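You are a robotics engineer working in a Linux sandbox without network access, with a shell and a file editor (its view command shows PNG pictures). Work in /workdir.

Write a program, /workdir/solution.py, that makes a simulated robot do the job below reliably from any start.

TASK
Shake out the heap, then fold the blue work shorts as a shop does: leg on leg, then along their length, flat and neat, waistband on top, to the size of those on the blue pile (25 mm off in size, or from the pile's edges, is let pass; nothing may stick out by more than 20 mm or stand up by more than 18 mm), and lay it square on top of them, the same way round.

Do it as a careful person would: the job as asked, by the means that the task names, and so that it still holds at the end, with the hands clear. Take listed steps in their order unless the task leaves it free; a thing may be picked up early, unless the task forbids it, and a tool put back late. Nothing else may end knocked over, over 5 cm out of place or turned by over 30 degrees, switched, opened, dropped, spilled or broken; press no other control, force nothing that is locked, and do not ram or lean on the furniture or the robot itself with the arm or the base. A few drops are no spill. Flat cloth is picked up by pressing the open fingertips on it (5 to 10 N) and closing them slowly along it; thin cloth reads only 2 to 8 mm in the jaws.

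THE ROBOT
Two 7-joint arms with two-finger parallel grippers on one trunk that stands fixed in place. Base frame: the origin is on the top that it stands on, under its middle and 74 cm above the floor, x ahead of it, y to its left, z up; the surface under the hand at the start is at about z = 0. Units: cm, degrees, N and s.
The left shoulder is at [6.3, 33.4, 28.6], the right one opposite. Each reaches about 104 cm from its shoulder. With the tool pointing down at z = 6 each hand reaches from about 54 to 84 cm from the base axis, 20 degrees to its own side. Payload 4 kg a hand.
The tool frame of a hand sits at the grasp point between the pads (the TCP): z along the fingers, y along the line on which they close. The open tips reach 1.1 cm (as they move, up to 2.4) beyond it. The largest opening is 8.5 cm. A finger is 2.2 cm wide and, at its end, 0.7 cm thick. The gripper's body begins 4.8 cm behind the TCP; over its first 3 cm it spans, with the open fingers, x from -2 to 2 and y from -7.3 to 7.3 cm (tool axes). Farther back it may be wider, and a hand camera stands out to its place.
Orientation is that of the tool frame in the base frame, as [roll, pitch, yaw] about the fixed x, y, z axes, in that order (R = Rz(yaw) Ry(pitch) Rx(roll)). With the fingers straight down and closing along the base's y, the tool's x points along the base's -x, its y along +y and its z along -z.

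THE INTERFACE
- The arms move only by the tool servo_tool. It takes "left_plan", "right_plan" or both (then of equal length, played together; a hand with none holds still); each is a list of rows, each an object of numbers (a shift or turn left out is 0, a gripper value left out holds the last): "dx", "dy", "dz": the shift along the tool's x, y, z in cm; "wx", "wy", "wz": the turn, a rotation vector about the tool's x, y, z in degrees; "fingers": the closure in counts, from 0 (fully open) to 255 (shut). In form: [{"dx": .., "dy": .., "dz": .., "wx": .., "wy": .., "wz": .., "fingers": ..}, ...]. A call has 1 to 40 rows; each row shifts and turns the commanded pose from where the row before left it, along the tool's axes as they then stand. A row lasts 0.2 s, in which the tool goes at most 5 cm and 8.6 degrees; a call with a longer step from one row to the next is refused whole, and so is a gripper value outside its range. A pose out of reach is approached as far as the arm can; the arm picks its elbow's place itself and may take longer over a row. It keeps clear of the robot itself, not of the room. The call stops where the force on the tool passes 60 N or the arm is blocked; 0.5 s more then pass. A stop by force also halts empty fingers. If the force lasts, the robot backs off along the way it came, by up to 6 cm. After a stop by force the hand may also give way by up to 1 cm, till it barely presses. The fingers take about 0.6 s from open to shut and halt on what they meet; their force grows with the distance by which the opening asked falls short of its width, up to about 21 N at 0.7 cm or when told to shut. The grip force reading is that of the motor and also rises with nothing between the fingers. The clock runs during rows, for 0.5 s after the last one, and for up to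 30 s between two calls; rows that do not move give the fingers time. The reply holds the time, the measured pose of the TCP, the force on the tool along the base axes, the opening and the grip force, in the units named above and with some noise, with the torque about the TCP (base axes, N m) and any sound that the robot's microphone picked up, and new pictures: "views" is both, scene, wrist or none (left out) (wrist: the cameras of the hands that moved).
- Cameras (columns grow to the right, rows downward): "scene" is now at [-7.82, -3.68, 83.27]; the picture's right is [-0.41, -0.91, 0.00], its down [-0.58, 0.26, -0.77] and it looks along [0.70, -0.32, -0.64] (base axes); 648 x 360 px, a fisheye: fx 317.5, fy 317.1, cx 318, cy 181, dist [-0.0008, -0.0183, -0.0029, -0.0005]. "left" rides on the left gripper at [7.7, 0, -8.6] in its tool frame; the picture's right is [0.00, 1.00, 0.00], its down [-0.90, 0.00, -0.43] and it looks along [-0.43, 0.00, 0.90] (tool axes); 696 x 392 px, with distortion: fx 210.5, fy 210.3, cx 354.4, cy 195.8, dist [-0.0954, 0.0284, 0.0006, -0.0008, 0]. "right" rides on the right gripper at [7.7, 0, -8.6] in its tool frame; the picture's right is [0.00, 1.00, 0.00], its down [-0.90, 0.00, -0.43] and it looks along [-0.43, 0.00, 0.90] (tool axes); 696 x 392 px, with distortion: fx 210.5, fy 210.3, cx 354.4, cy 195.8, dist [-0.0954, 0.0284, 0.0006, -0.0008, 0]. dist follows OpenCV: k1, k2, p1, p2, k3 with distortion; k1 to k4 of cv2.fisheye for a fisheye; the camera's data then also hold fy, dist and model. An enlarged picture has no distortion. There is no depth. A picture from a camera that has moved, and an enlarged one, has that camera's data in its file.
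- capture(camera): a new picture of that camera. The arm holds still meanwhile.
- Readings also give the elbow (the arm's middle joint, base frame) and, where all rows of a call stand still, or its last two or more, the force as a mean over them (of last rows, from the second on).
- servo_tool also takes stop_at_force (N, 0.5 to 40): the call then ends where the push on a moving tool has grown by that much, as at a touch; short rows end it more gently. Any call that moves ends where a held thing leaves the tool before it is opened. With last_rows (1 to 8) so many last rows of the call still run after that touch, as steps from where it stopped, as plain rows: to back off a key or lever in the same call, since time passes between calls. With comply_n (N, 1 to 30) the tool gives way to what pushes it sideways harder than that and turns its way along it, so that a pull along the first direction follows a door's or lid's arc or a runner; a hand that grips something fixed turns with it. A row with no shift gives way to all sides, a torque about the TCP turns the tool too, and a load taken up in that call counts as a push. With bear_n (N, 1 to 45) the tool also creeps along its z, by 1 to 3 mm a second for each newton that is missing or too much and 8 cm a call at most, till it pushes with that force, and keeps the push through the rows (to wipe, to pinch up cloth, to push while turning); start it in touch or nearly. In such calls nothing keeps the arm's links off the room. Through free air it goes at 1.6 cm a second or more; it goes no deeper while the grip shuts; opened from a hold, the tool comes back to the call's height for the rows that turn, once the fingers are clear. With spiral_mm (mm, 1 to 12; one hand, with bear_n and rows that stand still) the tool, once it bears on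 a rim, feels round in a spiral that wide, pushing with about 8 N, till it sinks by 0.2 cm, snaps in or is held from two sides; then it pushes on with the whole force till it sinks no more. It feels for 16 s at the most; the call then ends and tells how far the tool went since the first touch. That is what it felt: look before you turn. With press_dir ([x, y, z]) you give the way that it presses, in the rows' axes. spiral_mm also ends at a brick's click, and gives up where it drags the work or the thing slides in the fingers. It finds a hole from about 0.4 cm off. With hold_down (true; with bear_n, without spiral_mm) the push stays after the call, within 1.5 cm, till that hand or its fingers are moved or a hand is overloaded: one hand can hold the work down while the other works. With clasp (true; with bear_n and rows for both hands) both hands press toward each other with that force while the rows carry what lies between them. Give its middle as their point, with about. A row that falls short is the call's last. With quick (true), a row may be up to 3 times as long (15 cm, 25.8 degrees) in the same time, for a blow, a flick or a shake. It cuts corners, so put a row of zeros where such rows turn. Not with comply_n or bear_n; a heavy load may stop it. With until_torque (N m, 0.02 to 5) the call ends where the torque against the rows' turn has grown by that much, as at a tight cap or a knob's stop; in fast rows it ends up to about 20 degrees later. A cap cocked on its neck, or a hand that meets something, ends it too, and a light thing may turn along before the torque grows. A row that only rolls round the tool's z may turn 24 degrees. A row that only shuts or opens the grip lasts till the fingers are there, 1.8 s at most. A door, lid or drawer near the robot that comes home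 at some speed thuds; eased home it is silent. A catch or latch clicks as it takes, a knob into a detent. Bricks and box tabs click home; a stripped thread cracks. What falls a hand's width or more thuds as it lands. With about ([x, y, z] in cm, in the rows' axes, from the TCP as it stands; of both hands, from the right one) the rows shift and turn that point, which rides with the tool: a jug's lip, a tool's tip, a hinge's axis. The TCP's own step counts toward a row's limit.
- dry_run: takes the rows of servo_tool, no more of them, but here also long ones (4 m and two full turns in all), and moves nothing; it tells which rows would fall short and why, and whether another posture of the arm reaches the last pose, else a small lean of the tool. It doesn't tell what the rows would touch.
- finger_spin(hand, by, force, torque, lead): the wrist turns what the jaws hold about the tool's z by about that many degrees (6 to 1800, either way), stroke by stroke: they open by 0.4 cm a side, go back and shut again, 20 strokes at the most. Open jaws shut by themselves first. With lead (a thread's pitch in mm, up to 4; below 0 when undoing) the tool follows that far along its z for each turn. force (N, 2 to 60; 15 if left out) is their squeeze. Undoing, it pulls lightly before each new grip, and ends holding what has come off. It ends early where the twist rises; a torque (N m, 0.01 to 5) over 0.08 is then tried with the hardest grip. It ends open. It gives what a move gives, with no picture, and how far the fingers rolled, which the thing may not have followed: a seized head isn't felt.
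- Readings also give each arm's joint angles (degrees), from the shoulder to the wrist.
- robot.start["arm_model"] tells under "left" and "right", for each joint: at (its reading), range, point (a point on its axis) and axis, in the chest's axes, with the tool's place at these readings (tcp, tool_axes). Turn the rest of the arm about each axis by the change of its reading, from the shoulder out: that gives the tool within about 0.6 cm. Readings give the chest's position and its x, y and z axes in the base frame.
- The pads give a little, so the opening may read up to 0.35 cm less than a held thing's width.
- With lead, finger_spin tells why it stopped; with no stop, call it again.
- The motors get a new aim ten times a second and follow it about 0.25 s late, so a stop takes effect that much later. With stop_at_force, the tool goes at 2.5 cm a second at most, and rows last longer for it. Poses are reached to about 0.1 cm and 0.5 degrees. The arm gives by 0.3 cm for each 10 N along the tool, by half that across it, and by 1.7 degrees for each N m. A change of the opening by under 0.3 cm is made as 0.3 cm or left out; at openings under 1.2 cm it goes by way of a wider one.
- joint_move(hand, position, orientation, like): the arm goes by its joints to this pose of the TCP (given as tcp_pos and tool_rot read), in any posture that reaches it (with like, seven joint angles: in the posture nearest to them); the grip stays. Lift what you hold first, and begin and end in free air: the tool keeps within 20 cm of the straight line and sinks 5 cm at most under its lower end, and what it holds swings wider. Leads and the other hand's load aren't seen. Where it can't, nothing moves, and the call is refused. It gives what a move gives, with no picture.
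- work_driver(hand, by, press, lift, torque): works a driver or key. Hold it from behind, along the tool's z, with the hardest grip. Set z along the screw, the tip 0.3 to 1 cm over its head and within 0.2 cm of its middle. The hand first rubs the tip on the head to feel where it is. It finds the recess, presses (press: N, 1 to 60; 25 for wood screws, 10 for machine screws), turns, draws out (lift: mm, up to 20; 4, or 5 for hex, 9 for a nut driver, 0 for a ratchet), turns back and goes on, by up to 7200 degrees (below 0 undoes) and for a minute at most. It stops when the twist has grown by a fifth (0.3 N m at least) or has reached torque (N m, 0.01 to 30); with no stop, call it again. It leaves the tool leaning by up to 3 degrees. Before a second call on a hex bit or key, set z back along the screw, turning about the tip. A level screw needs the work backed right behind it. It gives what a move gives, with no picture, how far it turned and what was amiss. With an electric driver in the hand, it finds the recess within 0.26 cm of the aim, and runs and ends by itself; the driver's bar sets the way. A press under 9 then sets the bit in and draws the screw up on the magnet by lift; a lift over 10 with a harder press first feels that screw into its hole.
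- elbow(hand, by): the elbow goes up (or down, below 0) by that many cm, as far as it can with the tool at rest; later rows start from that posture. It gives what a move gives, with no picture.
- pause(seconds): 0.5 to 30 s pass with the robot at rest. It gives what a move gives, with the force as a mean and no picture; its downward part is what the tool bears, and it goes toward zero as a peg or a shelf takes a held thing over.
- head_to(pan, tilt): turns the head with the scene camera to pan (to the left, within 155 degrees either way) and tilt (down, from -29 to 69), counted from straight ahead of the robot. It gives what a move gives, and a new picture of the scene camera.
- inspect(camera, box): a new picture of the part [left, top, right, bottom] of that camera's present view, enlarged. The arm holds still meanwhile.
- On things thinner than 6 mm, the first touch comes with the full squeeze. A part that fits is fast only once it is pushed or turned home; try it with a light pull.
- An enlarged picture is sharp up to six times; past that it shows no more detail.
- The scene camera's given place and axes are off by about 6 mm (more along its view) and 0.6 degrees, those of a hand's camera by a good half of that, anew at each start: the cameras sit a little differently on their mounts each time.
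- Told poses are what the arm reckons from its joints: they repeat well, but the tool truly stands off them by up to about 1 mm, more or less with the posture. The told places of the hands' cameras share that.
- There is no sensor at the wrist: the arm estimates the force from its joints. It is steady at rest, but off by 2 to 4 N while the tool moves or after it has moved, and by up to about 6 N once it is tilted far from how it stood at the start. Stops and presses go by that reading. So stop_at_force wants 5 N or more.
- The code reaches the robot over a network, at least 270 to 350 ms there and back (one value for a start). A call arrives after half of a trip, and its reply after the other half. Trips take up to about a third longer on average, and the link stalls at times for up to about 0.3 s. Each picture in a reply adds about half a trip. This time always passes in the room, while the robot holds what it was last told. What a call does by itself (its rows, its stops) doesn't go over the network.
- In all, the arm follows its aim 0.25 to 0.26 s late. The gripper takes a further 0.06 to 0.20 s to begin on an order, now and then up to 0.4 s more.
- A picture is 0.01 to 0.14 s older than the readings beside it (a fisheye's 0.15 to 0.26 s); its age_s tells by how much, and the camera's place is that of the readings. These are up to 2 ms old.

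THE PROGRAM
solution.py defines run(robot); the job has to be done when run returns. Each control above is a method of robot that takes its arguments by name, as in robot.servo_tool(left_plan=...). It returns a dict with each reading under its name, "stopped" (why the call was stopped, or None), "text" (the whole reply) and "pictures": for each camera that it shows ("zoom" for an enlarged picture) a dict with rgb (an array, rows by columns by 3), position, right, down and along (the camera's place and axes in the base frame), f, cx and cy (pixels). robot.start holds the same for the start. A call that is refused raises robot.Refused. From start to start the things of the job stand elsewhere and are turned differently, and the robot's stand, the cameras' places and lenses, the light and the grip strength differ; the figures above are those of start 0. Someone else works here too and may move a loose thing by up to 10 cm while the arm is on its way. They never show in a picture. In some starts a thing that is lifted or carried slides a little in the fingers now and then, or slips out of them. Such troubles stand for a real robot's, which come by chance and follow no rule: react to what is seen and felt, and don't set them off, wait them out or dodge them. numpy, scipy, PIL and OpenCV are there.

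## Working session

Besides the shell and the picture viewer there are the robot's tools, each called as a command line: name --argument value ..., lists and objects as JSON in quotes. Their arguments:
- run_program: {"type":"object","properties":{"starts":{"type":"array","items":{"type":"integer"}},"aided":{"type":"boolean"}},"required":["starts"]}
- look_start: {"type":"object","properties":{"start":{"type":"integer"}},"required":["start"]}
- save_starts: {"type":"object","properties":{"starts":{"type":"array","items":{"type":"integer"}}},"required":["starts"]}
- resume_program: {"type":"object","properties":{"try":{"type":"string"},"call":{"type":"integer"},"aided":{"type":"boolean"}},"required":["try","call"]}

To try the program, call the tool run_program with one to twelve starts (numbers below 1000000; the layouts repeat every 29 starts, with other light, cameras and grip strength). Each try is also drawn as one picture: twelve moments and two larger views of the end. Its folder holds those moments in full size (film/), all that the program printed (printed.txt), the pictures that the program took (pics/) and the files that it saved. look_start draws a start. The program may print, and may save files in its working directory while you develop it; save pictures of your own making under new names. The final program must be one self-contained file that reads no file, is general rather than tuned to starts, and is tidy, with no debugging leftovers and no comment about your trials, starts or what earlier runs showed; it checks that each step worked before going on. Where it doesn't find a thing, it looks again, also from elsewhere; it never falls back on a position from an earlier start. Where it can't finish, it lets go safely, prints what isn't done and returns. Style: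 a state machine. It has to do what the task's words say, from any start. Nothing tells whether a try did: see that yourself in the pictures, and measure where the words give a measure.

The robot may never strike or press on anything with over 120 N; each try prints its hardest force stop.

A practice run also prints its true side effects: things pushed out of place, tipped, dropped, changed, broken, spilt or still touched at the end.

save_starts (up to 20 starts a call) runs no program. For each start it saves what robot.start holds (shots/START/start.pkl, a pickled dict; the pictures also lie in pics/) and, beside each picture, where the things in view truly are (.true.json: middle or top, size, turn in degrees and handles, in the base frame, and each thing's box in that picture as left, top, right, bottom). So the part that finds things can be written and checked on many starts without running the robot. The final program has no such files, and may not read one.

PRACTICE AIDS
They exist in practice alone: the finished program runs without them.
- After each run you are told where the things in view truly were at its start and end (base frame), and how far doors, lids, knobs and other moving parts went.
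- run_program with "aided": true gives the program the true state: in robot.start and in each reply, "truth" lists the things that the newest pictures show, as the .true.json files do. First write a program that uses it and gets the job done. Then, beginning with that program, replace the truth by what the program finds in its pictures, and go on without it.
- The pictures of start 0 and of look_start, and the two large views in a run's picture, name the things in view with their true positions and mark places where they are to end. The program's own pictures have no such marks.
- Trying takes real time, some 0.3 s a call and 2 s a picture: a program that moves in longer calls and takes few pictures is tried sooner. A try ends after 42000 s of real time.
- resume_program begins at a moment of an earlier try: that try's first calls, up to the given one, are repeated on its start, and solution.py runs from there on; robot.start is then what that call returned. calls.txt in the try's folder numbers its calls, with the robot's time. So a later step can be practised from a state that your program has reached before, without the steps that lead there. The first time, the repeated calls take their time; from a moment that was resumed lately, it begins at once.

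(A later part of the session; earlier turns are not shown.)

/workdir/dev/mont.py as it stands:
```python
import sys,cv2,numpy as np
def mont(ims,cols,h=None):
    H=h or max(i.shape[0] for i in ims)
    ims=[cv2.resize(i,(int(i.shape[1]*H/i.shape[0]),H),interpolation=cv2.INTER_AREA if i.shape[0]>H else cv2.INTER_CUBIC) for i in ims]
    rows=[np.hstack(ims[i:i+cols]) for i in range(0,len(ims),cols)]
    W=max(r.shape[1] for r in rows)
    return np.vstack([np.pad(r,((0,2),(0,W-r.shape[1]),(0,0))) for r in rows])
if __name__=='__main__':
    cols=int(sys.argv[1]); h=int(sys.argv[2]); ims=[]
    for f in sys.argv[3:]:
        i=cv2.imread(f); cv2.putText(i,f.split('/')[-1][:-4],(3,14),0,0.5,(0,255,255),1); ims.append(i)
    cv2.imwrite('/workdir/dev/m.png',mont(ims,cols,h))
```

View /workdir/dev/m.png

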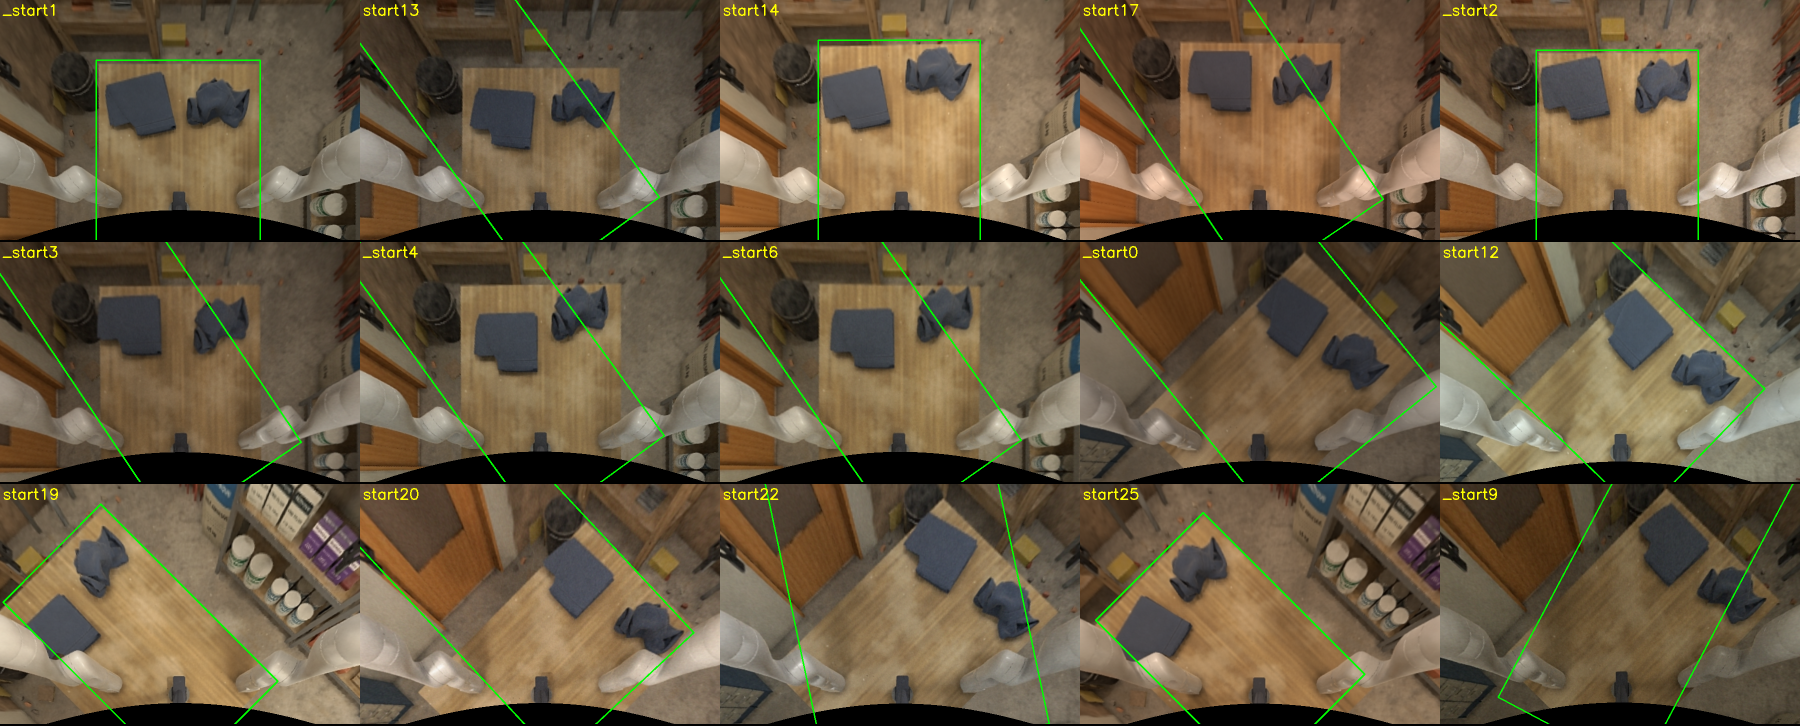

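```bash
cd /workdir; ls; ls dev runs; cat dev/lib.py
```

```text
dev
pics
runs
shots
solution.py
start0
dev:
__pycache__
c.py
cam.py
e1.py
e2.py
e3.py
e4.py
grid.py
k.py
lib.py
lib0.py
list.py
m.png
mont.py
scenes0.png
scenes1.png
scenes2.png
see.py
t2.py
tables.pkl
td.png
td.py

runs:
002_start1
004_start1
005_start1
006_start1
007_start1
007_start13
007_start2
008_start1
008_start13
008_start14
008_start17
008_start2
008_start3
008_start4
008_start6
009_start1
009_start13
009_start14
009_start17
009_start2
009_start3
009_start4
009_start6
010_start0
010_start12
010_start19
010_start20
010_start22
010_start25
010_start9
011_start14
import numpy as np, cv2, pickle, os, time
from scipy.spatial.transform import Rotation as Rot
HANDS=('left','right'); SIDE={'left':1,'right':-1}; OTHER={'left':'right','right':'left'}
FLIP=np.diag([1.,-1,-1])
def unit(v): v=np.asarray(v,float); return v/(np.linalg.norm(v)+1e-12)
def dirv(a): return np.array([np.cos(np.radians(a)),np.sin(np.radians(a))])
def ang(v): return float(np.degrees(np.arctan2(v[1],v[0])))
def wrap(a,m=360): return (a+m/2)%m-m/2
def perp(v): return np.array([-v[1],v[0]])
def shoulder(h): return np.array([6.,33*SIDE[h]])
def frame(q):
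    return Rot.from_rotvec([q[5],-q[4],0],degrees=True).as_matrix()@Rot.from_euler('z',q[3],degrees=True).as_matrix()@FLIP
def reach_ok(h,q,far=70.5):
    a=frame(q)[:,2]; w=np.array(q[:3])-31*a-np.r_[shoulder(h),28.6]; D=np.linalg.norm(w); r=np.hypot(w[0],w[1])
    if not 26.5<D<far or r<10: return False
    e=np.arctan2(w[2],r)-np.arccos((31.4**2+D*D-42.1**2)/(2*31.4*D))
    return np.r_[np.cos(e)*w[:2]/r,np.sin(e)]@a>np.cos(np.radians(108))
def pose(h,p,yaw,along=None,lean=0):
    """least lean that reaches p"""
    p=np.array(p,float); d=unit(p[:2]-shoulder(h)) if along is None else along
    for l in sorted(np.arange(-60,101,2.),key=lambda l:abs(l-lean)):
        q=np.r_[p,yaw,l*d]
        if reach_ok(h,q): return q
    print('UNREACH',h,p.round(1)); return np.r_[p,yaw,60*d]
def project(p, P):
    d=np.asarray(P,float)-np.asarray(p['position'])
    x=d@np.asarray(p['right']); y=d@np.asarray(p['down']); z=d@np.asarray(p['along'])
    k=p.get('dist'); f=p['f']; fy=p.get('fy',f)
    if k is not None and p.get('model')=='fisheye':
        r=np.hypot(x,y)+1e-9; t=np.arctan2(r,z); t2=t*t
        td=t*(1+k[0]*t2+k[1]*t2**2+k[2]*t2**3+k[3]*t2**4)
        u=x/r*td; v=y/r*td; ok=t<1.1
    else:
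        ok=z>0.5; z=np.where(ok,z,1); u=x/z; v=y/z
        if k is not None:
            r2=u*u+v*v; ok&=r2<5
            g=1+k[0]*r2+k[1]*r2**2+k[4]*r2**3
            u,v=u*g+2*k[2]*u*v+k[3]*(r2+2*u*u), v*g+k[2]*(r2+2*v*v)+2*k[3]*u*v
    uv=np.stack([u*f+p['cx'], v*fy+p['cy']],-1); H,W=p['rgb'].shape[:2]
    return uv, ok&(uv[...,0]>=0)&(uv[...,0]<=W-1)&(uv[...,1]>=0)&(uv[...,1]<=H-1)
RES=0.25; X1,Y1=105.,90.
GX,GY=np.meshgrid(X1-RES*np.arange(480),Y1-RES*np.arange(720),indexing='ij')
def cell(P): P=np.asarray(P,float); return np.stack([(Y1-P[...,1])/RES,(X1-P[...,0])/RES],-1)
def place(c): c=np.asarray(c,float); return np.stack([X1-c[...,1]*RES,Y1-c[...,0]*RES],-1)
def sample(p,P,img=None):
    uv,ok=project(p,P); uv=uv.astype('f4'); uv[~ok]=-10
    return cv2.remap(p['rgb'] if img is None else img,uv[...,0],uv[...,1],cv2.INTER_LINEAR),ok
def plan_view(p,z=0.,img=None): return sample(p,np.stack([GX,GY,np.full_like(GX,z)],-1),img)
def chroma(rgb,s=1.0):
    im=cv2.GaussianBlur(rgb.astype('f4'),(0,0),s); return (im[...,2]-im[...,0])/(im.sum(-1)+15)
def fill(poly,grow=0):
    m=np.zeros(GX.shape,'u1'); cv2.fillPoly(m,[np.round(cell(poly)*8).astype('i4')],1,shift=3)
    if grow>0: m=cv2.dilate(m,disc(grow))
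    if grow<0: m=cv2.erode(m,disc(-grow))
    return m>0
def disc(r): n=2*int(round(r/RES))+1; return cv2.getStructuringElement(cv2.MORPH_ELLIPSE,(n,n))
def largest(m):
    n,l,st,_=cv2.connectedComponentsWithStats(m.astype('u1'))
    return l==1+np.argmax(st[1:,4]) if n>1 else m
def points(m): return np.stack([GX[m],GY[m]],-1)
class Arm:
    def __init__(s,start,h):
        m=start['arm_model'][h]; s.at=np.array(m['at']); s.lim=np.array(m['range'])
        C=np.array(start['chest axes']).T; c=np.array(start['chest position'])
        s.pt=np.array(m['point'])@C.T+c; s.ax=np.array(m['axis'])@C.T; s.ax/=np.linalg.norm(s.ax,axis=1)[:,None]
        s.tcp=C@np.array(m['tcp'])+c; s.R=C@np.array(m['tool_axes']).T
    def fk(s,q):
        Rs=Rot.from_rotvec(s.ax*np.radians(q-s.at)[:,None]).as_matrix()
        R=np.eye(3); t=np.zeros(3); P=[];A=[]
        for i in range(7):
            P.append(R@s.pt[i]+t); A.append(R@s.ax[i])
            t=R@(s.pt[i]-Rs[i]@s.pt[i])+t; R=R@Rs[i]
        return R@s.tcp+t,R@s.R,np.array(P),np.array(A)
class Bot:
    def __init__(s,robot):
        s.r=robot; s.last=robot.start; s.n=0; s.t0=time.time(); s.truth=robot.start.get('truth'); s.q={}; s.pic={}
        for h in HANDS: s.sync(h)
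    def sync(s,h):
        R=s.rot(h); a=R[:,2]; l=np.degrees(np.arccos(np.clip(-a[2],-1,1)))*unit(a[:2])
        Y=frame([0,0,0,0,*l])@FLIP; x=Y.T@R[:,0]
        ref=s.q[h][3] if h in s.q else ang(s.pos(h)[:2]-shoulder(h))
        s.q[h]=np.r_[s.pos(h),ref+wrap(ang(x)-ref),l]
    def take(s,rep):
        s.n+=1
        if 'left_tcp_pos' in rep:
            s.last=rep
            for h in HANDS: s.sync(h)
        if rep.get('truth'): s.truth=rep['truth']
        s.pic.update(rep.get('pictures') or {})
        return rep
    def pos(s,h): return np.array(s.last[h+'_tcp_pos'],float)
    def rot(s,h): return Rot.from_euler('xyz',s.last[h+'_tool_rot'],degrees=True).as_matrix()
    def force(s,h): return np.array(s.last[h+'_ft_force'],float)
    def width(s,h): return s.last[h+'_width']
    def rows(s,h,qs,fingers=None):
        p,R=s.pos(h),s.rot(h); out=[]
        for i,q in enumerate(qs):
            Q=frame(q); d=R.T@(q[:3]-p); w=Rot.from_matrix(R.T@Q).as_rotvec(degrees=True)
            row=dict(zip(('dx','dy','dz','wx','wy','wz'),map(float,np.r_[d,w])))
            f=fingers.get(h) if isinstance(fingers,dict) else fingers
            if f is not None: row['fingers']=int(f if np.isscalar(f) else f[min(i,len(f)-1)])
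            out.append(row); p,R=q[:3],Q
        return out
    def play(s,path,fingers=None,**kw):
        N=len(next(iter(path.values())))
        for a in range(0,N,40):
            k=kw if a+40>=N else {x:y for x,y in kw.items() if x!='views'}
            rep=s.take(s.r.servo_tool(**{h+'_plan':s.rows(h,path[h][a:a+40],fingers) for h in path},**k))
            if rep['stopped']: print('STOP',rep['stopped'][:110]); break
        for h in path:
            e=np.linalg.norm(s.pos(h)-path[h][-1][:3])
            if e>0.7 and not rep['stopped'] and 'bear_n' not in kw: print('short',h,path[h][-1].round(1),s.pos(h),s.last[h+'_joint angles'])
        return rep
    def route(s,goals,step,start=None):
        cur={h:(start or s.q)[h] for h in goals}; path={h:[] for h in goals}
        goals={h:(g if isinstance(g,list) else [g]) for h,g in goals.items()}
        turn=8.0 if step<5 else min(step*2,24)
        for k in range(max(map(len,goals.values()))):
            to={h:np.array(g[min(k,len(g)-1)],float) for h,g in goals.items()}
            n=max(1,*[int(np.ceil(max(np.linalg.norm((to[h]-cur[h])[:3])/step,np.linalg.norm((to[h]-cur[h])[3:])/turn))) for h in goals])
            for h in goals: path[h]+=[cur[h]+(to[h]-cur[h])*t for t in np.arange(1,n+1)/n]
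            cur=to
        return path
    def go(s,goals,step=4.8,fingers=None,**kw):
        if step>5: kw['quick']=True
        return s.play(s.route(goals,step),fingers,**kw)
    def jmove(s,h,q):
        az=ang(q[:2]-shoulder(h)); sg=SIDE[h]
        like=[-sg*az,10,0,95,0,75,sg*wrap(az-q[3])]
        return s.take(s.r.joint_move(hand=h,position=q[:3].tolist(),orientation=Rot.from_matrix(frame(q)).as_euler('xyz',degrees=True).tolist(),like=like))
    def rest(s,h): return np.array([32.,50*SIDE[h],36,0,0,0])
    def home(s):
        for h in HANDS:
            s.jmove(h,s.rest(h)); del s.q[h]; s.sync(h)
    def closing(s,h,p,d):
        """yaw whose jaws close along d, camera away from the shoulder"""
        az=ang(np.array(p[:2])-shoulder(h)); return az+wrap(ang(d)+90-az,180)
    def pinch(s,goals,z0=2.5,force=7,n=8,f0=0,pre=4,**kw):
        s.go({h:[pose(h,(*p,max(z0+8,min(20,s.pos(h)[2]))),y,dirv(y)),pose(h,(*p,z0+2),y,dirv(y)),pose(h,(*p,z0),y,dirv(y))] for h,(p,y) in goals.items()},fingers=f0,step=9)
        r=s.take(s.r.servo_tool(**{h+'_plan':[{'fingers':int(x)} for x in [f0]*pre+list(np.linspace(f0,255,n+1)[1:])] for h in goals},bear_n=force,**kw)); s.say('pinch'); return r
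    def shake(s,hands,d,n=2,**kw):
        d=np.r_[d,0,0,0]
        return s.play({h:[s.q[h]+d,s.q[h]]*n+[s.q[h]] for h in hands},quick=True,**kw)
    def shorts(s):
        for t in s.truth or []:
            if t['name']=='blue work shorts': return t
    def tell(s):
        t=s.shorts()
        if t: print('   T',t['own_corners'],'neck',t['neck'],'top',t['top_z'],'open',t['lies_open'])
    def joints(s): print('   J',s.last['left_joint angles'],s.last['right_joint angles'])
    def grip(s,hands,f,**kw):
        return s.take(s.r.servo_tool(**{h+'_plan':[{'fingers':int(x)} for x in np.atleast_1d(f)] for h in hands},**kw))
    def shot(s,c): return s.take(s.r.capture(camera=c))['pictures'][c]
    def zoom(s,c,P):
        uv,_=project(s.pic[c],np.array(P,float)); H,W=s.pic[c]['rgb'].shape[:2]
        box=np.r_[np.maximum(uv.min(0),0),np.minimum(uv.max(0),[W,H])]
        return s.take(s.r.inspect(camera=c,box=[int(b) for b in box]))['pictures']['zoom']
    def head(s,pan,tilt): return s.take(s.r.head_to(pan=pan,tilt=tilt))['pictures']['scene']
    def say(s,tag):
        L=s.last
        print(tag,'n',s.n,'cpu',round(time.time()-s.t0),'t',L['time'],*[f"| {h[0]} {np.round(L[h+'_tcp_pos'],1).tolist()} F{np.round(L[h+'_ft_force']).astype(int).tolist()} w{L[h+'_width']}" for h in HANDS],flush=True)
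_log=None
def print(*a,flush=True):
    global _log
    _log=_log or open('log.txt','w'); _log.write(' '.join(map(str,a))+'\n'); _log.flush()
def blobs(p):
    ch,ok=plan_view(p,3.,chroma(p['rgb'])); area=ok&(GX>22)&(np.hypot(GX,GY)<92)&(abs(GY)<42)
    c0=np.percentile(ch[area],92)
    m=cv2.morphologyEx((area&(ch>c0-0.05)&(ch<c0+0.1)).astype('u1'),cv2.MORPH_OPEN,disc(1.))
    n,l,st,cen=cv2.connectedComponentsWithStats(m); two=1+np.argsort(-st[1:,4])[:2]
    pile=l==min(two,key=lambda i:cen[i,0]); return float(np.median(ch[pile])),pile
def snap(b,tag,box=((12,42,0),(12,-42,0),(88,42,0),(88,-42,0)),z=0.5):
    if 'scene' not in b.pic: b.shot('scene')
    p=b.zoom('scene',box); im=plan_view(p,z)[0]
    im=np.clip(im*(120/np.median(im[150:300,250:450])),0,255).astype('u1')
    t=b.shorts()
    if t:
        for i,c in enumerate(t['own_corners']+[t['neck']]): cv2.circle(im,tuple(cell(c[:2]).astype(int)),2,(255,0,0) if i<2 else (255,255,0),1)
    cv2.imwrite(f'{tag}.png',im[60:400,170:550,::-1]); b.say(tag); b.tell(); return p
def corner(b,i): return np.array(b.shorts()['own_corners'][i][:2])
def both(b,mid,z,w,a=90,yaw=None):
    return {h:pose(h,(*(np.array(mid)+SIDE[h]*w/2*dirv(a)),z),b.q[h][3] if yaw is None else yaw[h]) for h in HANDS}
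def seq(*L): return {h:[g[h] for g in L] for h in L[0]}
def taut(b,mid,z,w0,w1,a=90,f=6):
    b.go(both(b,mid,z,w1,a),step=1,stop_at_force=f); w=np.linalg.norm(b.pos('left')-b.pos('right')); b.say('taut %.1f'%w); return w
def letgo(b,hs=HANDS,f=0):
    b.go({h:[b.q[h]+[0,0,0.3,0,0,0]]*3+[b.q[h]+[0,0,4,0,0,0],b.q[h]+[0,0,14,0,0,0],np.r_[b.rest(h)[:3],0,0,0]] for h in hs},fingers=f,step=9)
```

```bash
cd /workdir; cat dev/e2.py; echo ------; cat dev/e4.py; echo -----; cat dev/see.py; echo -----; cat dev/t2.py; echo ----; cat dev/grid.py; cat dev/cam.py
```

```text
def run(robot):
    b=Bot(robot); st=int(os.getcwd().split('start')[-1]); rng=np.random.default_rng(st)
    b.home(); b.joints(); p=b.head(0,52); t=b.shorts()
    c0,pm=blobs(p); pm=cv2.dilate(pm.astype('u1'),disc(2.5))>0; pm|=np.roll(pm,-8,0)
    def look(tag):
        z=b.zoom('scene',[(12,42,0),(12,-42,0),(88,42,0),(88,-42,0)])
        ch,ok=plan_view(z,0.5,chroma(z['rgb']))
        m=ok&(ch>c0-0.045)&(ch<c0+0.1)&~pm&(GX>13)&(abs(GY)<42)
        m=largest(cv2.morphologyEx(m.astype('u1'),cv2.MORPH_OPEN,disc(0.5))>0)
        im=plan_view(z,0.5)[0]; cv2.drawContours(im,cv2.findContours(m.astype('u1'),0,1)[0],-1,(0,255,0),1)
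        for i,c in enumerate(b.shorts()['own_corners']): cv2.circle(im,tuple(cell(c[:2]).astype(int)),3,(255,0,0) if i<2 else (255,255,0),1)
        cv2.imwrite(f'{tag}.png',im[60:400,170:550,::-1]); b.tell(); return m
    m=look('a0')
    g=np.array(t['centre'][:2])+rng.uniform(-1,1,2)*[4,9]
    b.pinch({'right':(g,0)},z0=4,force=4,n=4,pre=3)
    h='right'
    for k in range(2):
        o=OTHER[h]; s=SIDE[h]
        T=np.array([38,-24.]) if h=='left' else np.array([33,-4.]); d=unit([0.25,s])
        b.go({h:[pose(h,(*b.pos(h)[:2],max(30,b.pos(h)[2])),b.q[h][3]),pose(h,(*T,84),b.q[h][3])],o:b.rest(o)},step=8,fingers={o:0})
        b.shake([h],(0,0,-10),2,views='scene'); b.say('hang'); b.tell()
        pic=b.pic['scene']; zs=np.arange(0,60,0.5); ys=np.arange(-12,12,0.5)
        ch,ok=sample(pic,np.stack(np.broadcast_arrays(T[0]+2,T[1]+ys[None],zs[:,None]),-1),chroma(pic['rgb']))
        L=84-min(c[2] for c in b.shorts()['own_corners']); print('L',L)
        y=b.q[h][3]
        b.go({h:[pose(h,(*T,L+1),y),pose(h,(*(T+d*34),L-27),y)]},step=6)
        m=look(f'a{k+1}'); P=points(m); tip=P[np.argmin(P@d)]
        near=P[np.linalg.norm(P-tip,axis=1)<5]; ax=unit(near.mean(0)-tip); g=tip+ax*2.5; print('tip',tip,ax)
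        b.pinch({o:(g,b.closing(o,g,perp(ax)))},f0=40,n=6)
        if k==0:
            b.go({o:pose(o,(*g,25),b.q[o][3]),h:b.q[h]},fingers={h:[255,255,255,0]}); h=o
    def spread(x,z,w,mid=0):
        return {h:pose(h,(x,mid+SIDE[h]*w/2,z),b.q[h][3]) for h in HANDS}
    b.go(spread(48,55,45),step=8); b.say('up')
    b.go(spread(48,55,82),step=1,stop_at_force=6,views='scene'); b.say('taut'); b.tell()
    w=b.pos('left')[1]-b.pos('right')[1]-2
    b.go(spread(48,55,w)); b.shake(HANDS,(0,0,-10),2); b.zoom('scene',[(45,42,60),(45,-42,60),(45,42,0),(45,-42,0)]); b.tell()
    a,c,e2=spread(66,48,w),spread(45,18,w),spread(30,5,w)
    b.go({h:[a[h],c[h],e2[h]] for h in HANDS},step=6)
    b.go({h:[b.q[h],b.q[h]+[0,0,12,0,0,0],b.rest(h)] for h in HANDS},fingers=0); b.say('laid'); look('a3')
------
def run(robot):
    b=Bot(robot); b.shot('scene'); b.tell()
    C=np.array(b.shorts()['centre'][:2])
    W,H=corner(b,2),corner(b,1); W=W+2.5*unit(C-W); H=H+2.5*unit(C-H)
    b.pinch({'right':(W,10),'left':(H,-38)},f0=40,n=6)
    b.go(seq({h:pose(h,(*b.pos(h)[:2],25),b.q[h][3]) for h in HANDS},both(b,(50,-5),66,36,yaw={'right':70,'left':-20})),step=8)
    w=taut(b,(50,-5),66,36,60)-1.5
    b.go(both(b,(50,-5),66,w)); b.shake(HANDS,(0,0,-10),2); b.head(0,35); b.zoom('scene',[(50,35,70),(50,-45,70),(50,35,0),(50,-45,0)]); b.tell(); b.head(0,52)
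    b.go(seq(both(b,(72,-5),58,w),both(b,(45,-5),20,w),both(b,(24,-5),5,w)),step=6)
    letgo(b); snap(b,'b1')
    t=b.shorts(); C=np.array(t['centre'][:2]); A,B=corner(b,3),corner(b,2); d=unit(A-B); n=perp(d)*np.sign(perp(d)@(C-A))
    A=A-2*d+2.5*n; B=B+2*d+2.5*n
    g={'left':(A,b.closing('left',A,n)),'right':(B,b.closing('right',B,n))}; print(g)
    b.pinch(g,f0=40,n=6,views='wrist')
    turn=wrap(90-ang(d)); yaw={h:b.q[h][3]+turn for h in HANDS}
    b.go(seq({h:pose(h,(*b.pos(h)[:2],20),b.q[h][3]) for h in HANDS},both(b,(48,-5),60,27,yaw=yaw)),step=8)
    w=taut(b,(48,-5),60,27,45)-1
    b.go(both(b,(48,-5),60,w)); b.shake(HANDS,(0,0,-10),2); b.head(0,35); b.zoom('scene',[(50,35,70),(50,-45,70),(50,35,0),(50,-45,0)]); b.tell(); b.head(0,52)
    b.go(seq(both(b,(74,-8),52,w),both(b,(45,-8),18,w),both(b,(22,-8),3.5,w)),step=6)
    letgo(b); snap(b,'b2')
-----
from scipy.optimize import minimize
from scipy.ndimage import map_coordinates
PILE=np.array([(-15.1,-13.2),(11.7,-13.3),(13.5,6.1),(5.7,6.1),(3.7,9.1),(3.7,13.1),(-15.1,13.1)])
def placed(shape,c,a): return np.asarray(c)+np.asarray(shape)[...,:1]*dirv(a)+np.asarray(shape)[...,1:]*dirv(a+90)
def cloth_tone(p):
    ch,ok=plan_view(p,0.,chroma(p['rgb'],1.5))
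    area=ok&(GX>18)&(np.hypot(GX,GY)<88)
    best=None
    wood=np.median(ch[ok&(np.hypot(GX-26,GY)<12)])
    m=cv2.morphologyEx((area&(ch>wood+0.17)&(ch<wood+0.33)).astype('u1'),cv2.MORPH_OPEN,disc(6))>0
    return float(np.percentile(ch[m],60)),float(wood)
def find_table(p,c0):
    ch,ok=plan_view(p,0.,chroma(p['rgb']))
    top=(ch<c0-0.165)|((ch>c0-0.04)&(ch<c0+0.08)); floor=(ch>c0-0.155)&(ch<c0-0.1)
    top=cv2.morphologyEx(cv2.morphologyEx(top.astype('u1'),cv2.MORPH_CLOSE,disc(1)),cv2.MORPH_OPEN,disc(2))>0
    w=np.where(top,1.,np.where(floor,-3.,-0.3))*(ok&(GX>8))
    w=w[::4,::4].ravel(); P=np.stack([GX[::4,::4].ravel(),GY[::4,::4].ravel()],-1); best=None
    for a in np.arange(-70,70.1,1):
        uv=np.stack([P@dirv(a),P@dirv(a+90)],-1)
        H=np.histogram2d(uv[:,0],uv[:,1],[np.arange(-40,141),np.arange(-100,101)],weights=w)[0].cumsum(0).cumsum(1)[80:]
        l=(H[:,115:]).argmax(1)+115; r=H[:,:85].argmin(1); i=np.arange(len(H)); s=H[i,l]-H[i,r]; k=s.argmax()
        if best is None or s[k]>best[0]: best=(s[k],a,k+41.,r[k]-99.,l[k]-99.)
    _,a,far,r,l=best
    return placed([(-30,r),(far,r),(far,l),(-30,l)],(0,0),a),best[1:]
-----
exec(open('/workdir/dev/lib.py').read()); exec(open('/workdir/dev/see.py').read())
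import sys,glob,builtins,json; sys.path.insert(0,'/workdir/dev'); import cam; from mont import mont
ims=[]; out={}
for d in sorted(glob.glob('/workdir/runs/010*')+glob.glob('/workdir/runs/008*')):
    f=sorted(glob.glob(d+'/pics/*_scene.png'))[-1]; p=cam.load(f); im=plan_view(p)[0].copy()
    c0,wood=cloth_tone(p); T,par=find_table(p,c0); st=int(d.split('start')[-1]); builtins.print(st,round(c0,3),round(wood,3),par); out[st]=T
    cv2.polylines(im,[cell(T).astype('i4')],True,(0,255,0),2)
    cv2.putText(im,d[-7:],(5,30),0,1,(255,255,0),2); ims.append(im[...,::-1])
cv2.imwrite('/workdir/dev/m.png',mont(ims,5,240)); pickle.dump(out,open('/workdir/dev/tables.pkl','wb'))
----
import sys; sys.path.insert(0,'/workdir/dev')
from cam import *; from mont import mont
# usage: grid.py x0 x1 y0 y1 res z files...
x0,x1,y0,y1,res,z=map(float,sys.argv[1:7]); ims=[]
for f in sys.argv[7:]:
    im=topdown(load(f),x0,x1,y0,y1,res,z); im=np.clip(im*(125/np.median(im[im>5])),0,255).astype('u1')[...,::-1].copy()
    for x in range(int(np.ceil(x0/10))*10,int(x1),10):
        for y in range(int(np.ceil(y0/10))*10,int(y1),10):
            c=(int((y1-y)/res),int((x1-x)/res)); cv2.drawMarker(im,c,(0,255,0),0,5)
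            if y==int(np.ceil(y0/10))*10: cv2.putText(im,str(x),(im.shape[1]-22,c[1]),0,0.4,(0,255,255),1)
            if x==int(np.ceil(x0/10))*10: cv2.putText(im,str(y),(c[0],im.shape[0]-3),0,0.4,(0,255,255),1)
    ims.append(im)
cv2.imwrite('/workdir/dev/m.png',mont(ims,min(len(ims),max(1,int(2000/ims[0].shape[1])))))
import numpy as np, cv2, json
def project(p, P):
    P=np.asarray(P,float); d=P-np.asarray(p['position'])
    x=d@np.asarray(p['right']); y=d@np.asarray(p['down']); z=d@np.asarray(p['along'])
    k=p.get('dist'); f=p['f']; fy=p.get('fy',f)
    if k is not None and p.get('model')=='fisheye':
        r=np.hypot(x,y)+1e-9; t=np.arctan2(r,z); t2=t*t
        td=t*(1+k[0]*t2+k[1]*t2**2+k[2]*t2**3+k[3]*t2**4)
        u=x/r*td; v=y/r*td; ok=t<1.15
    else:
        ok=z>0.5; z=np.where(ok,z,1); u=x/z; v=y/z
        if k is not None:
            r2=u*u+v*v; ok&=r2<5
            g=1+k[0]*r2+k[1]*r2**2+k[4]*r2**3
            u,v=u*g+2*k[2]*u*v+k[3]*(r2+2*u*u), v*g+k[2]*(r2+2*v*v)+2*k[3]*u*v
    return np.stack([u*f+p['cx'], v*fy+p['cy']],-1), ok
def topdown(p, x0,x1,y0,y1,res=0.2,z=0.0):
    xs=np.arange(x1,x0,-res); ys=np.arange(y1,y0,-res)
    X,Y=np.meshgrid(xs,ys,indexing='ij')
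    uv,ok=project(p,np.stack([X,Y,np.full_like(X,z)],-1))
    uv[~ok]=-10
    return cv2.remap(p['rgb'],uv[...,0].astype('f4'),uv[...,1].astype('f4'),cv2.INTER_CUBIC)
def load(png):
    p=json.load(open(png[:-4]+'.json')); p['rgb']=cv2.imread(png)[...,::-1].copy(); return p
def ray(p,uv):
    uv=np.asarray(uv,float).reshape(-1,1,2); K=np.array([[p['f'],0,p['cx']],[0,p.get('fy',p['f']),p['cy']],[0,0,1]])
    k=p.get('dist')
    if k is None: n=(uv[:,0]-[p['cx'],p['cy']])/p['f']
    elif p['model']=='fisheye': n=cv2.fisheye.undistortPoints(uv,K,np.array(k))[:,0]
    else: n=cv2.undistortPointsIter(uv,K,np.array(k),None,None,(3,30,1e-6))[:,0]
    d=n[:,:1]*np.array(p['right'])+n[:,1:]*np.array(p['down'])+np.array(p['along'])
    return d/np.linalg.norm(d,axis=1)[:,None]
def tri(obs):
    A=np.zeros((3,3));b=np.zeros(3)
    for p,uv in obs:
        d=ray(p,uv)[0]; M=np.eye(3)-np.outer(d,d); A+=M; b+=M@np.array(p['position'])
    return np.linalg.solve(A,b)
def onz(p,uv,z):
    d=ray(p,uv); o=np.array(p['position']); return o+d*((z-o[2])/d[:,2])[:,None]
```

```bash
cd /workdir; ls runs/011_start14 runs/011_start14/pics runs/011_start14/film; cat runs/011_start14/log.txt; cat runs/011_start14/calls.txt | tail -30; cat shots/0/pics/*scene.true.json
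```

```text
runs/011_start14:
b1.png
b2.png
calls.txt
film
film.png
log.txt
pics
printed.txt
solution.py

runs/011_start14/film:
00_0s.png
01_13s.png
02_36s.png
03_49s.png
04_64s.png
05_80s.png
06_94s.png
07_108s.png
08_118s.png
09_136s.png
10_152s.png
11_163s.png

runs/011_start14/pics:
039_zoom.json
039_zoom.png
041_scene.json
041_scene.png
050_scene.json
050_scene.png
051_zoom.json
051_zoom.png
052_scene.json
052_scene.png
056_zoom.json
056_zoom.png
059_left.json
059_left.png
059_right.json
059_right.png
066_scene.json
066_scene.png
067_zoom.json
067_zoom.png
068_scene.json
068_scene.png
072_zoom.json
072_zoom.png
   T [[33.7, 32.6, 0.1], [64.6, -12.6, 0.6], [26.7, -29.8, 0.4], [43.2, -1.6, 0.1]] neck [35.9, -15.6, 0.1] top 6.2 open 0.58
pinch n 3 cpu 50 t 94.1 | l [62.5, -11.8, 2.7] F[1, -1, 7] w0.8 | r [27.8, -27.3, 3.0] F[2, 1, 7] w0.76
STOP stopped in row 5 (left hand): the force on the tool changed by as much as was asked; the commanded pose now li
taut 42.1 n 5 cpu 124 t 101.1 | l [50.0, 16.0, 65.7] F[1, -1, 0] w0.44 | r [50.2, -26.1, 65.8] F[2, 2, -2] w0.48
   T [[48.1, -2.0, 8.2], [51.9, 14.8, 65.6], [50.9, -26.3, 64.2], [53.1, -30.7, 32.6]] neck [54.6, -27.7, 50.2] top 67.7 open 0.15
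b1 n 13 cpu 271 t 117.9 | l [32.0, 49.9, 36.1] F[-1, 0, 0] w8.52 | r [32.2, -50.1, 35.8] F[2, 0, 0] w8.52
   T [[73.6, 1.6, 2.3], [25.2, 18.0, 2.1], [20.6, -26.9, 2.2], [52.0, -32.0, 0.5]] neck [35.2, -29.2, 0.2] top 6.6 open 0.74
{'left': (array([ 50.42666841, -29.21169806]), -9.225441781919692), 'right': (array([ 22.9749291 , -24.75297607]), -9.225441781919713)}
short left [ 50.4 -29.2   2.5  -9.2  17.8  -2.9] [ 50.42 -29.12   4.24] [52.6, 73.9, -31.4, 34.0, 47.7, 68.8, -65.9]
short right [ 23.  -24.8   2.5  -9.2 -15.8   2.6] [ 23.25 -24.95   5.31] [-137.5, -33.0, -137.1, 139.4, -40.8, 38.7, 26.4]
pinch n 15 cpu 420 t 135.6 | l [51.1, -29.3, 2.8] F[0, 2, 8] w0.92 | r [22.5, -24.9, 2.9] F[2, -2, 7] w0.68
STOP stopped in row 4 (left hand): the force on the tool changed by as much as was asked; the commanded pose now li
taut 31.4 n 17 cpu 517 t 143.2 | l [48.4, 10.6, 59.8] F[0, -1, -1] w0.4 | r [48.2, -20.8, 59.8] F[0, -1, -2] w0.44
   T [[47.2, 15.3, 14.1], [47.6, -16.5, 13.9], [50.2, -21.7, 59.4], [50.1, 10.4, 58.3]] neck [51.4, -6.3, 58.2] top 61.0 open 0.12
b2 n 25 cpu 683 t 161.9 | l [32.1, 49.8, 36.2] F[1, 1, 0] w8.52 | r [32.3, -50.0, 35.9] F[0, -2, -1] w8.52
   T [[65.1, 13.1, 3.8], [62.6, -21.1, 0.9], [18.1, -23.1, 3.0], [20.7, 10.1, 3.6]] neck [19.9, -6.6, 0.8] top 5.7 open 0.74
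23 75.8 s servo_tool
24 76.1 s inspect
25 80.3 s servo_tool
26 85.1 s servo_tool
27 85.4 s inspect
28 85.9 s capture
29 90.0 s servo_tool
30 94.1 s servo_tool
31 98.5 s servo_tool
32 101.1 s servo_tool
33 102.2 s servo_tool
34 106.3 s servo_tool
35 107.8 s head_to
36 108.3 s inspect
37 110.0 s head_to
38 114.5 s servo_tool
39 117.9 s servo_tool
40 118.2 s inspect
41 125.0 s servo_tool
42 135.6 s servo_tool
43 141.0 s servo_tool
44 143.2 s servo_tool
45 144.2 s servo_tool
46 147.9 s servo_tool
47 149.4 s head_to
48 149.8 s inspect
49 151.5 s head_to
50 156.3 s servo_tool
51 161.9 s servo_tool
52 162.2 s inspect
{"time_s": 0.0, "things": [{"name": "blue work shorts", "centre": [46.5, -47.0, 3.2], "corners": [[41.2, -62.8, 4.3], [57.0, -43.8, 1.5], [47.2, -31.5, 1.0], [31.4, -50.2, 1.7]], "top_z": 9.5, "own_corners": [[45.5, -40.8, 0.1], [39.6, -50.2, 0.1], [36.8, -49.9, 2.6], [42.6, -37.7, 0.5]], "lies_open": 0.19, "neck": [40.1, -52.7, 4.5], "box": [324, 214, 416, 276]}, {"name": "folded blue work shorts", "centre": [67.9, -14.3, 2.4], "size": [31.7, 27.8, 1.6], "yaw": 57.0, "tilt": 0, "foot_top_z": [1.6, 3.2], "box": [210, 197, 306, 267]}, {"name": "folded blue work shorts", "centre": [69.0, -15.6, 0.8], "size": [31.7, 27.8, 1.6], "yaw": 54.0, "tilt": 0, "foot_top_z": [-0.3, 1.8], "box": [223, 207, 308, 269]}]}
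```

View /workdir/start0/pics/000_scene.png

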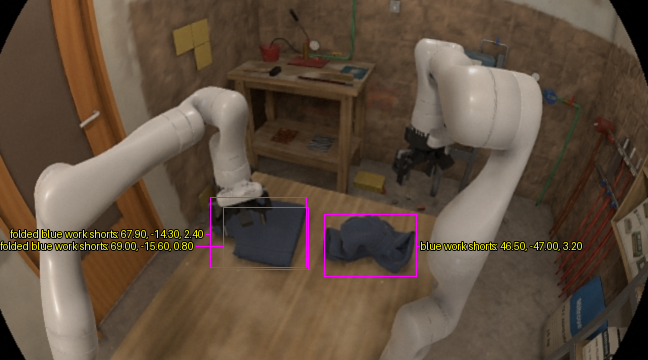

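```bash
cd /workdir; python3 dev/mont.py 3 500 runs/011_start14/pics/039_zoom.png runs/011_start14/pics/051_zoom.png runs/011_start14/pics/056_zoom.png runs/011_start14/pics/067_zoom.png runs/011_start14/pics/072_zoom.png runs/011_start14/b1.png
```

```text
(no output)
```

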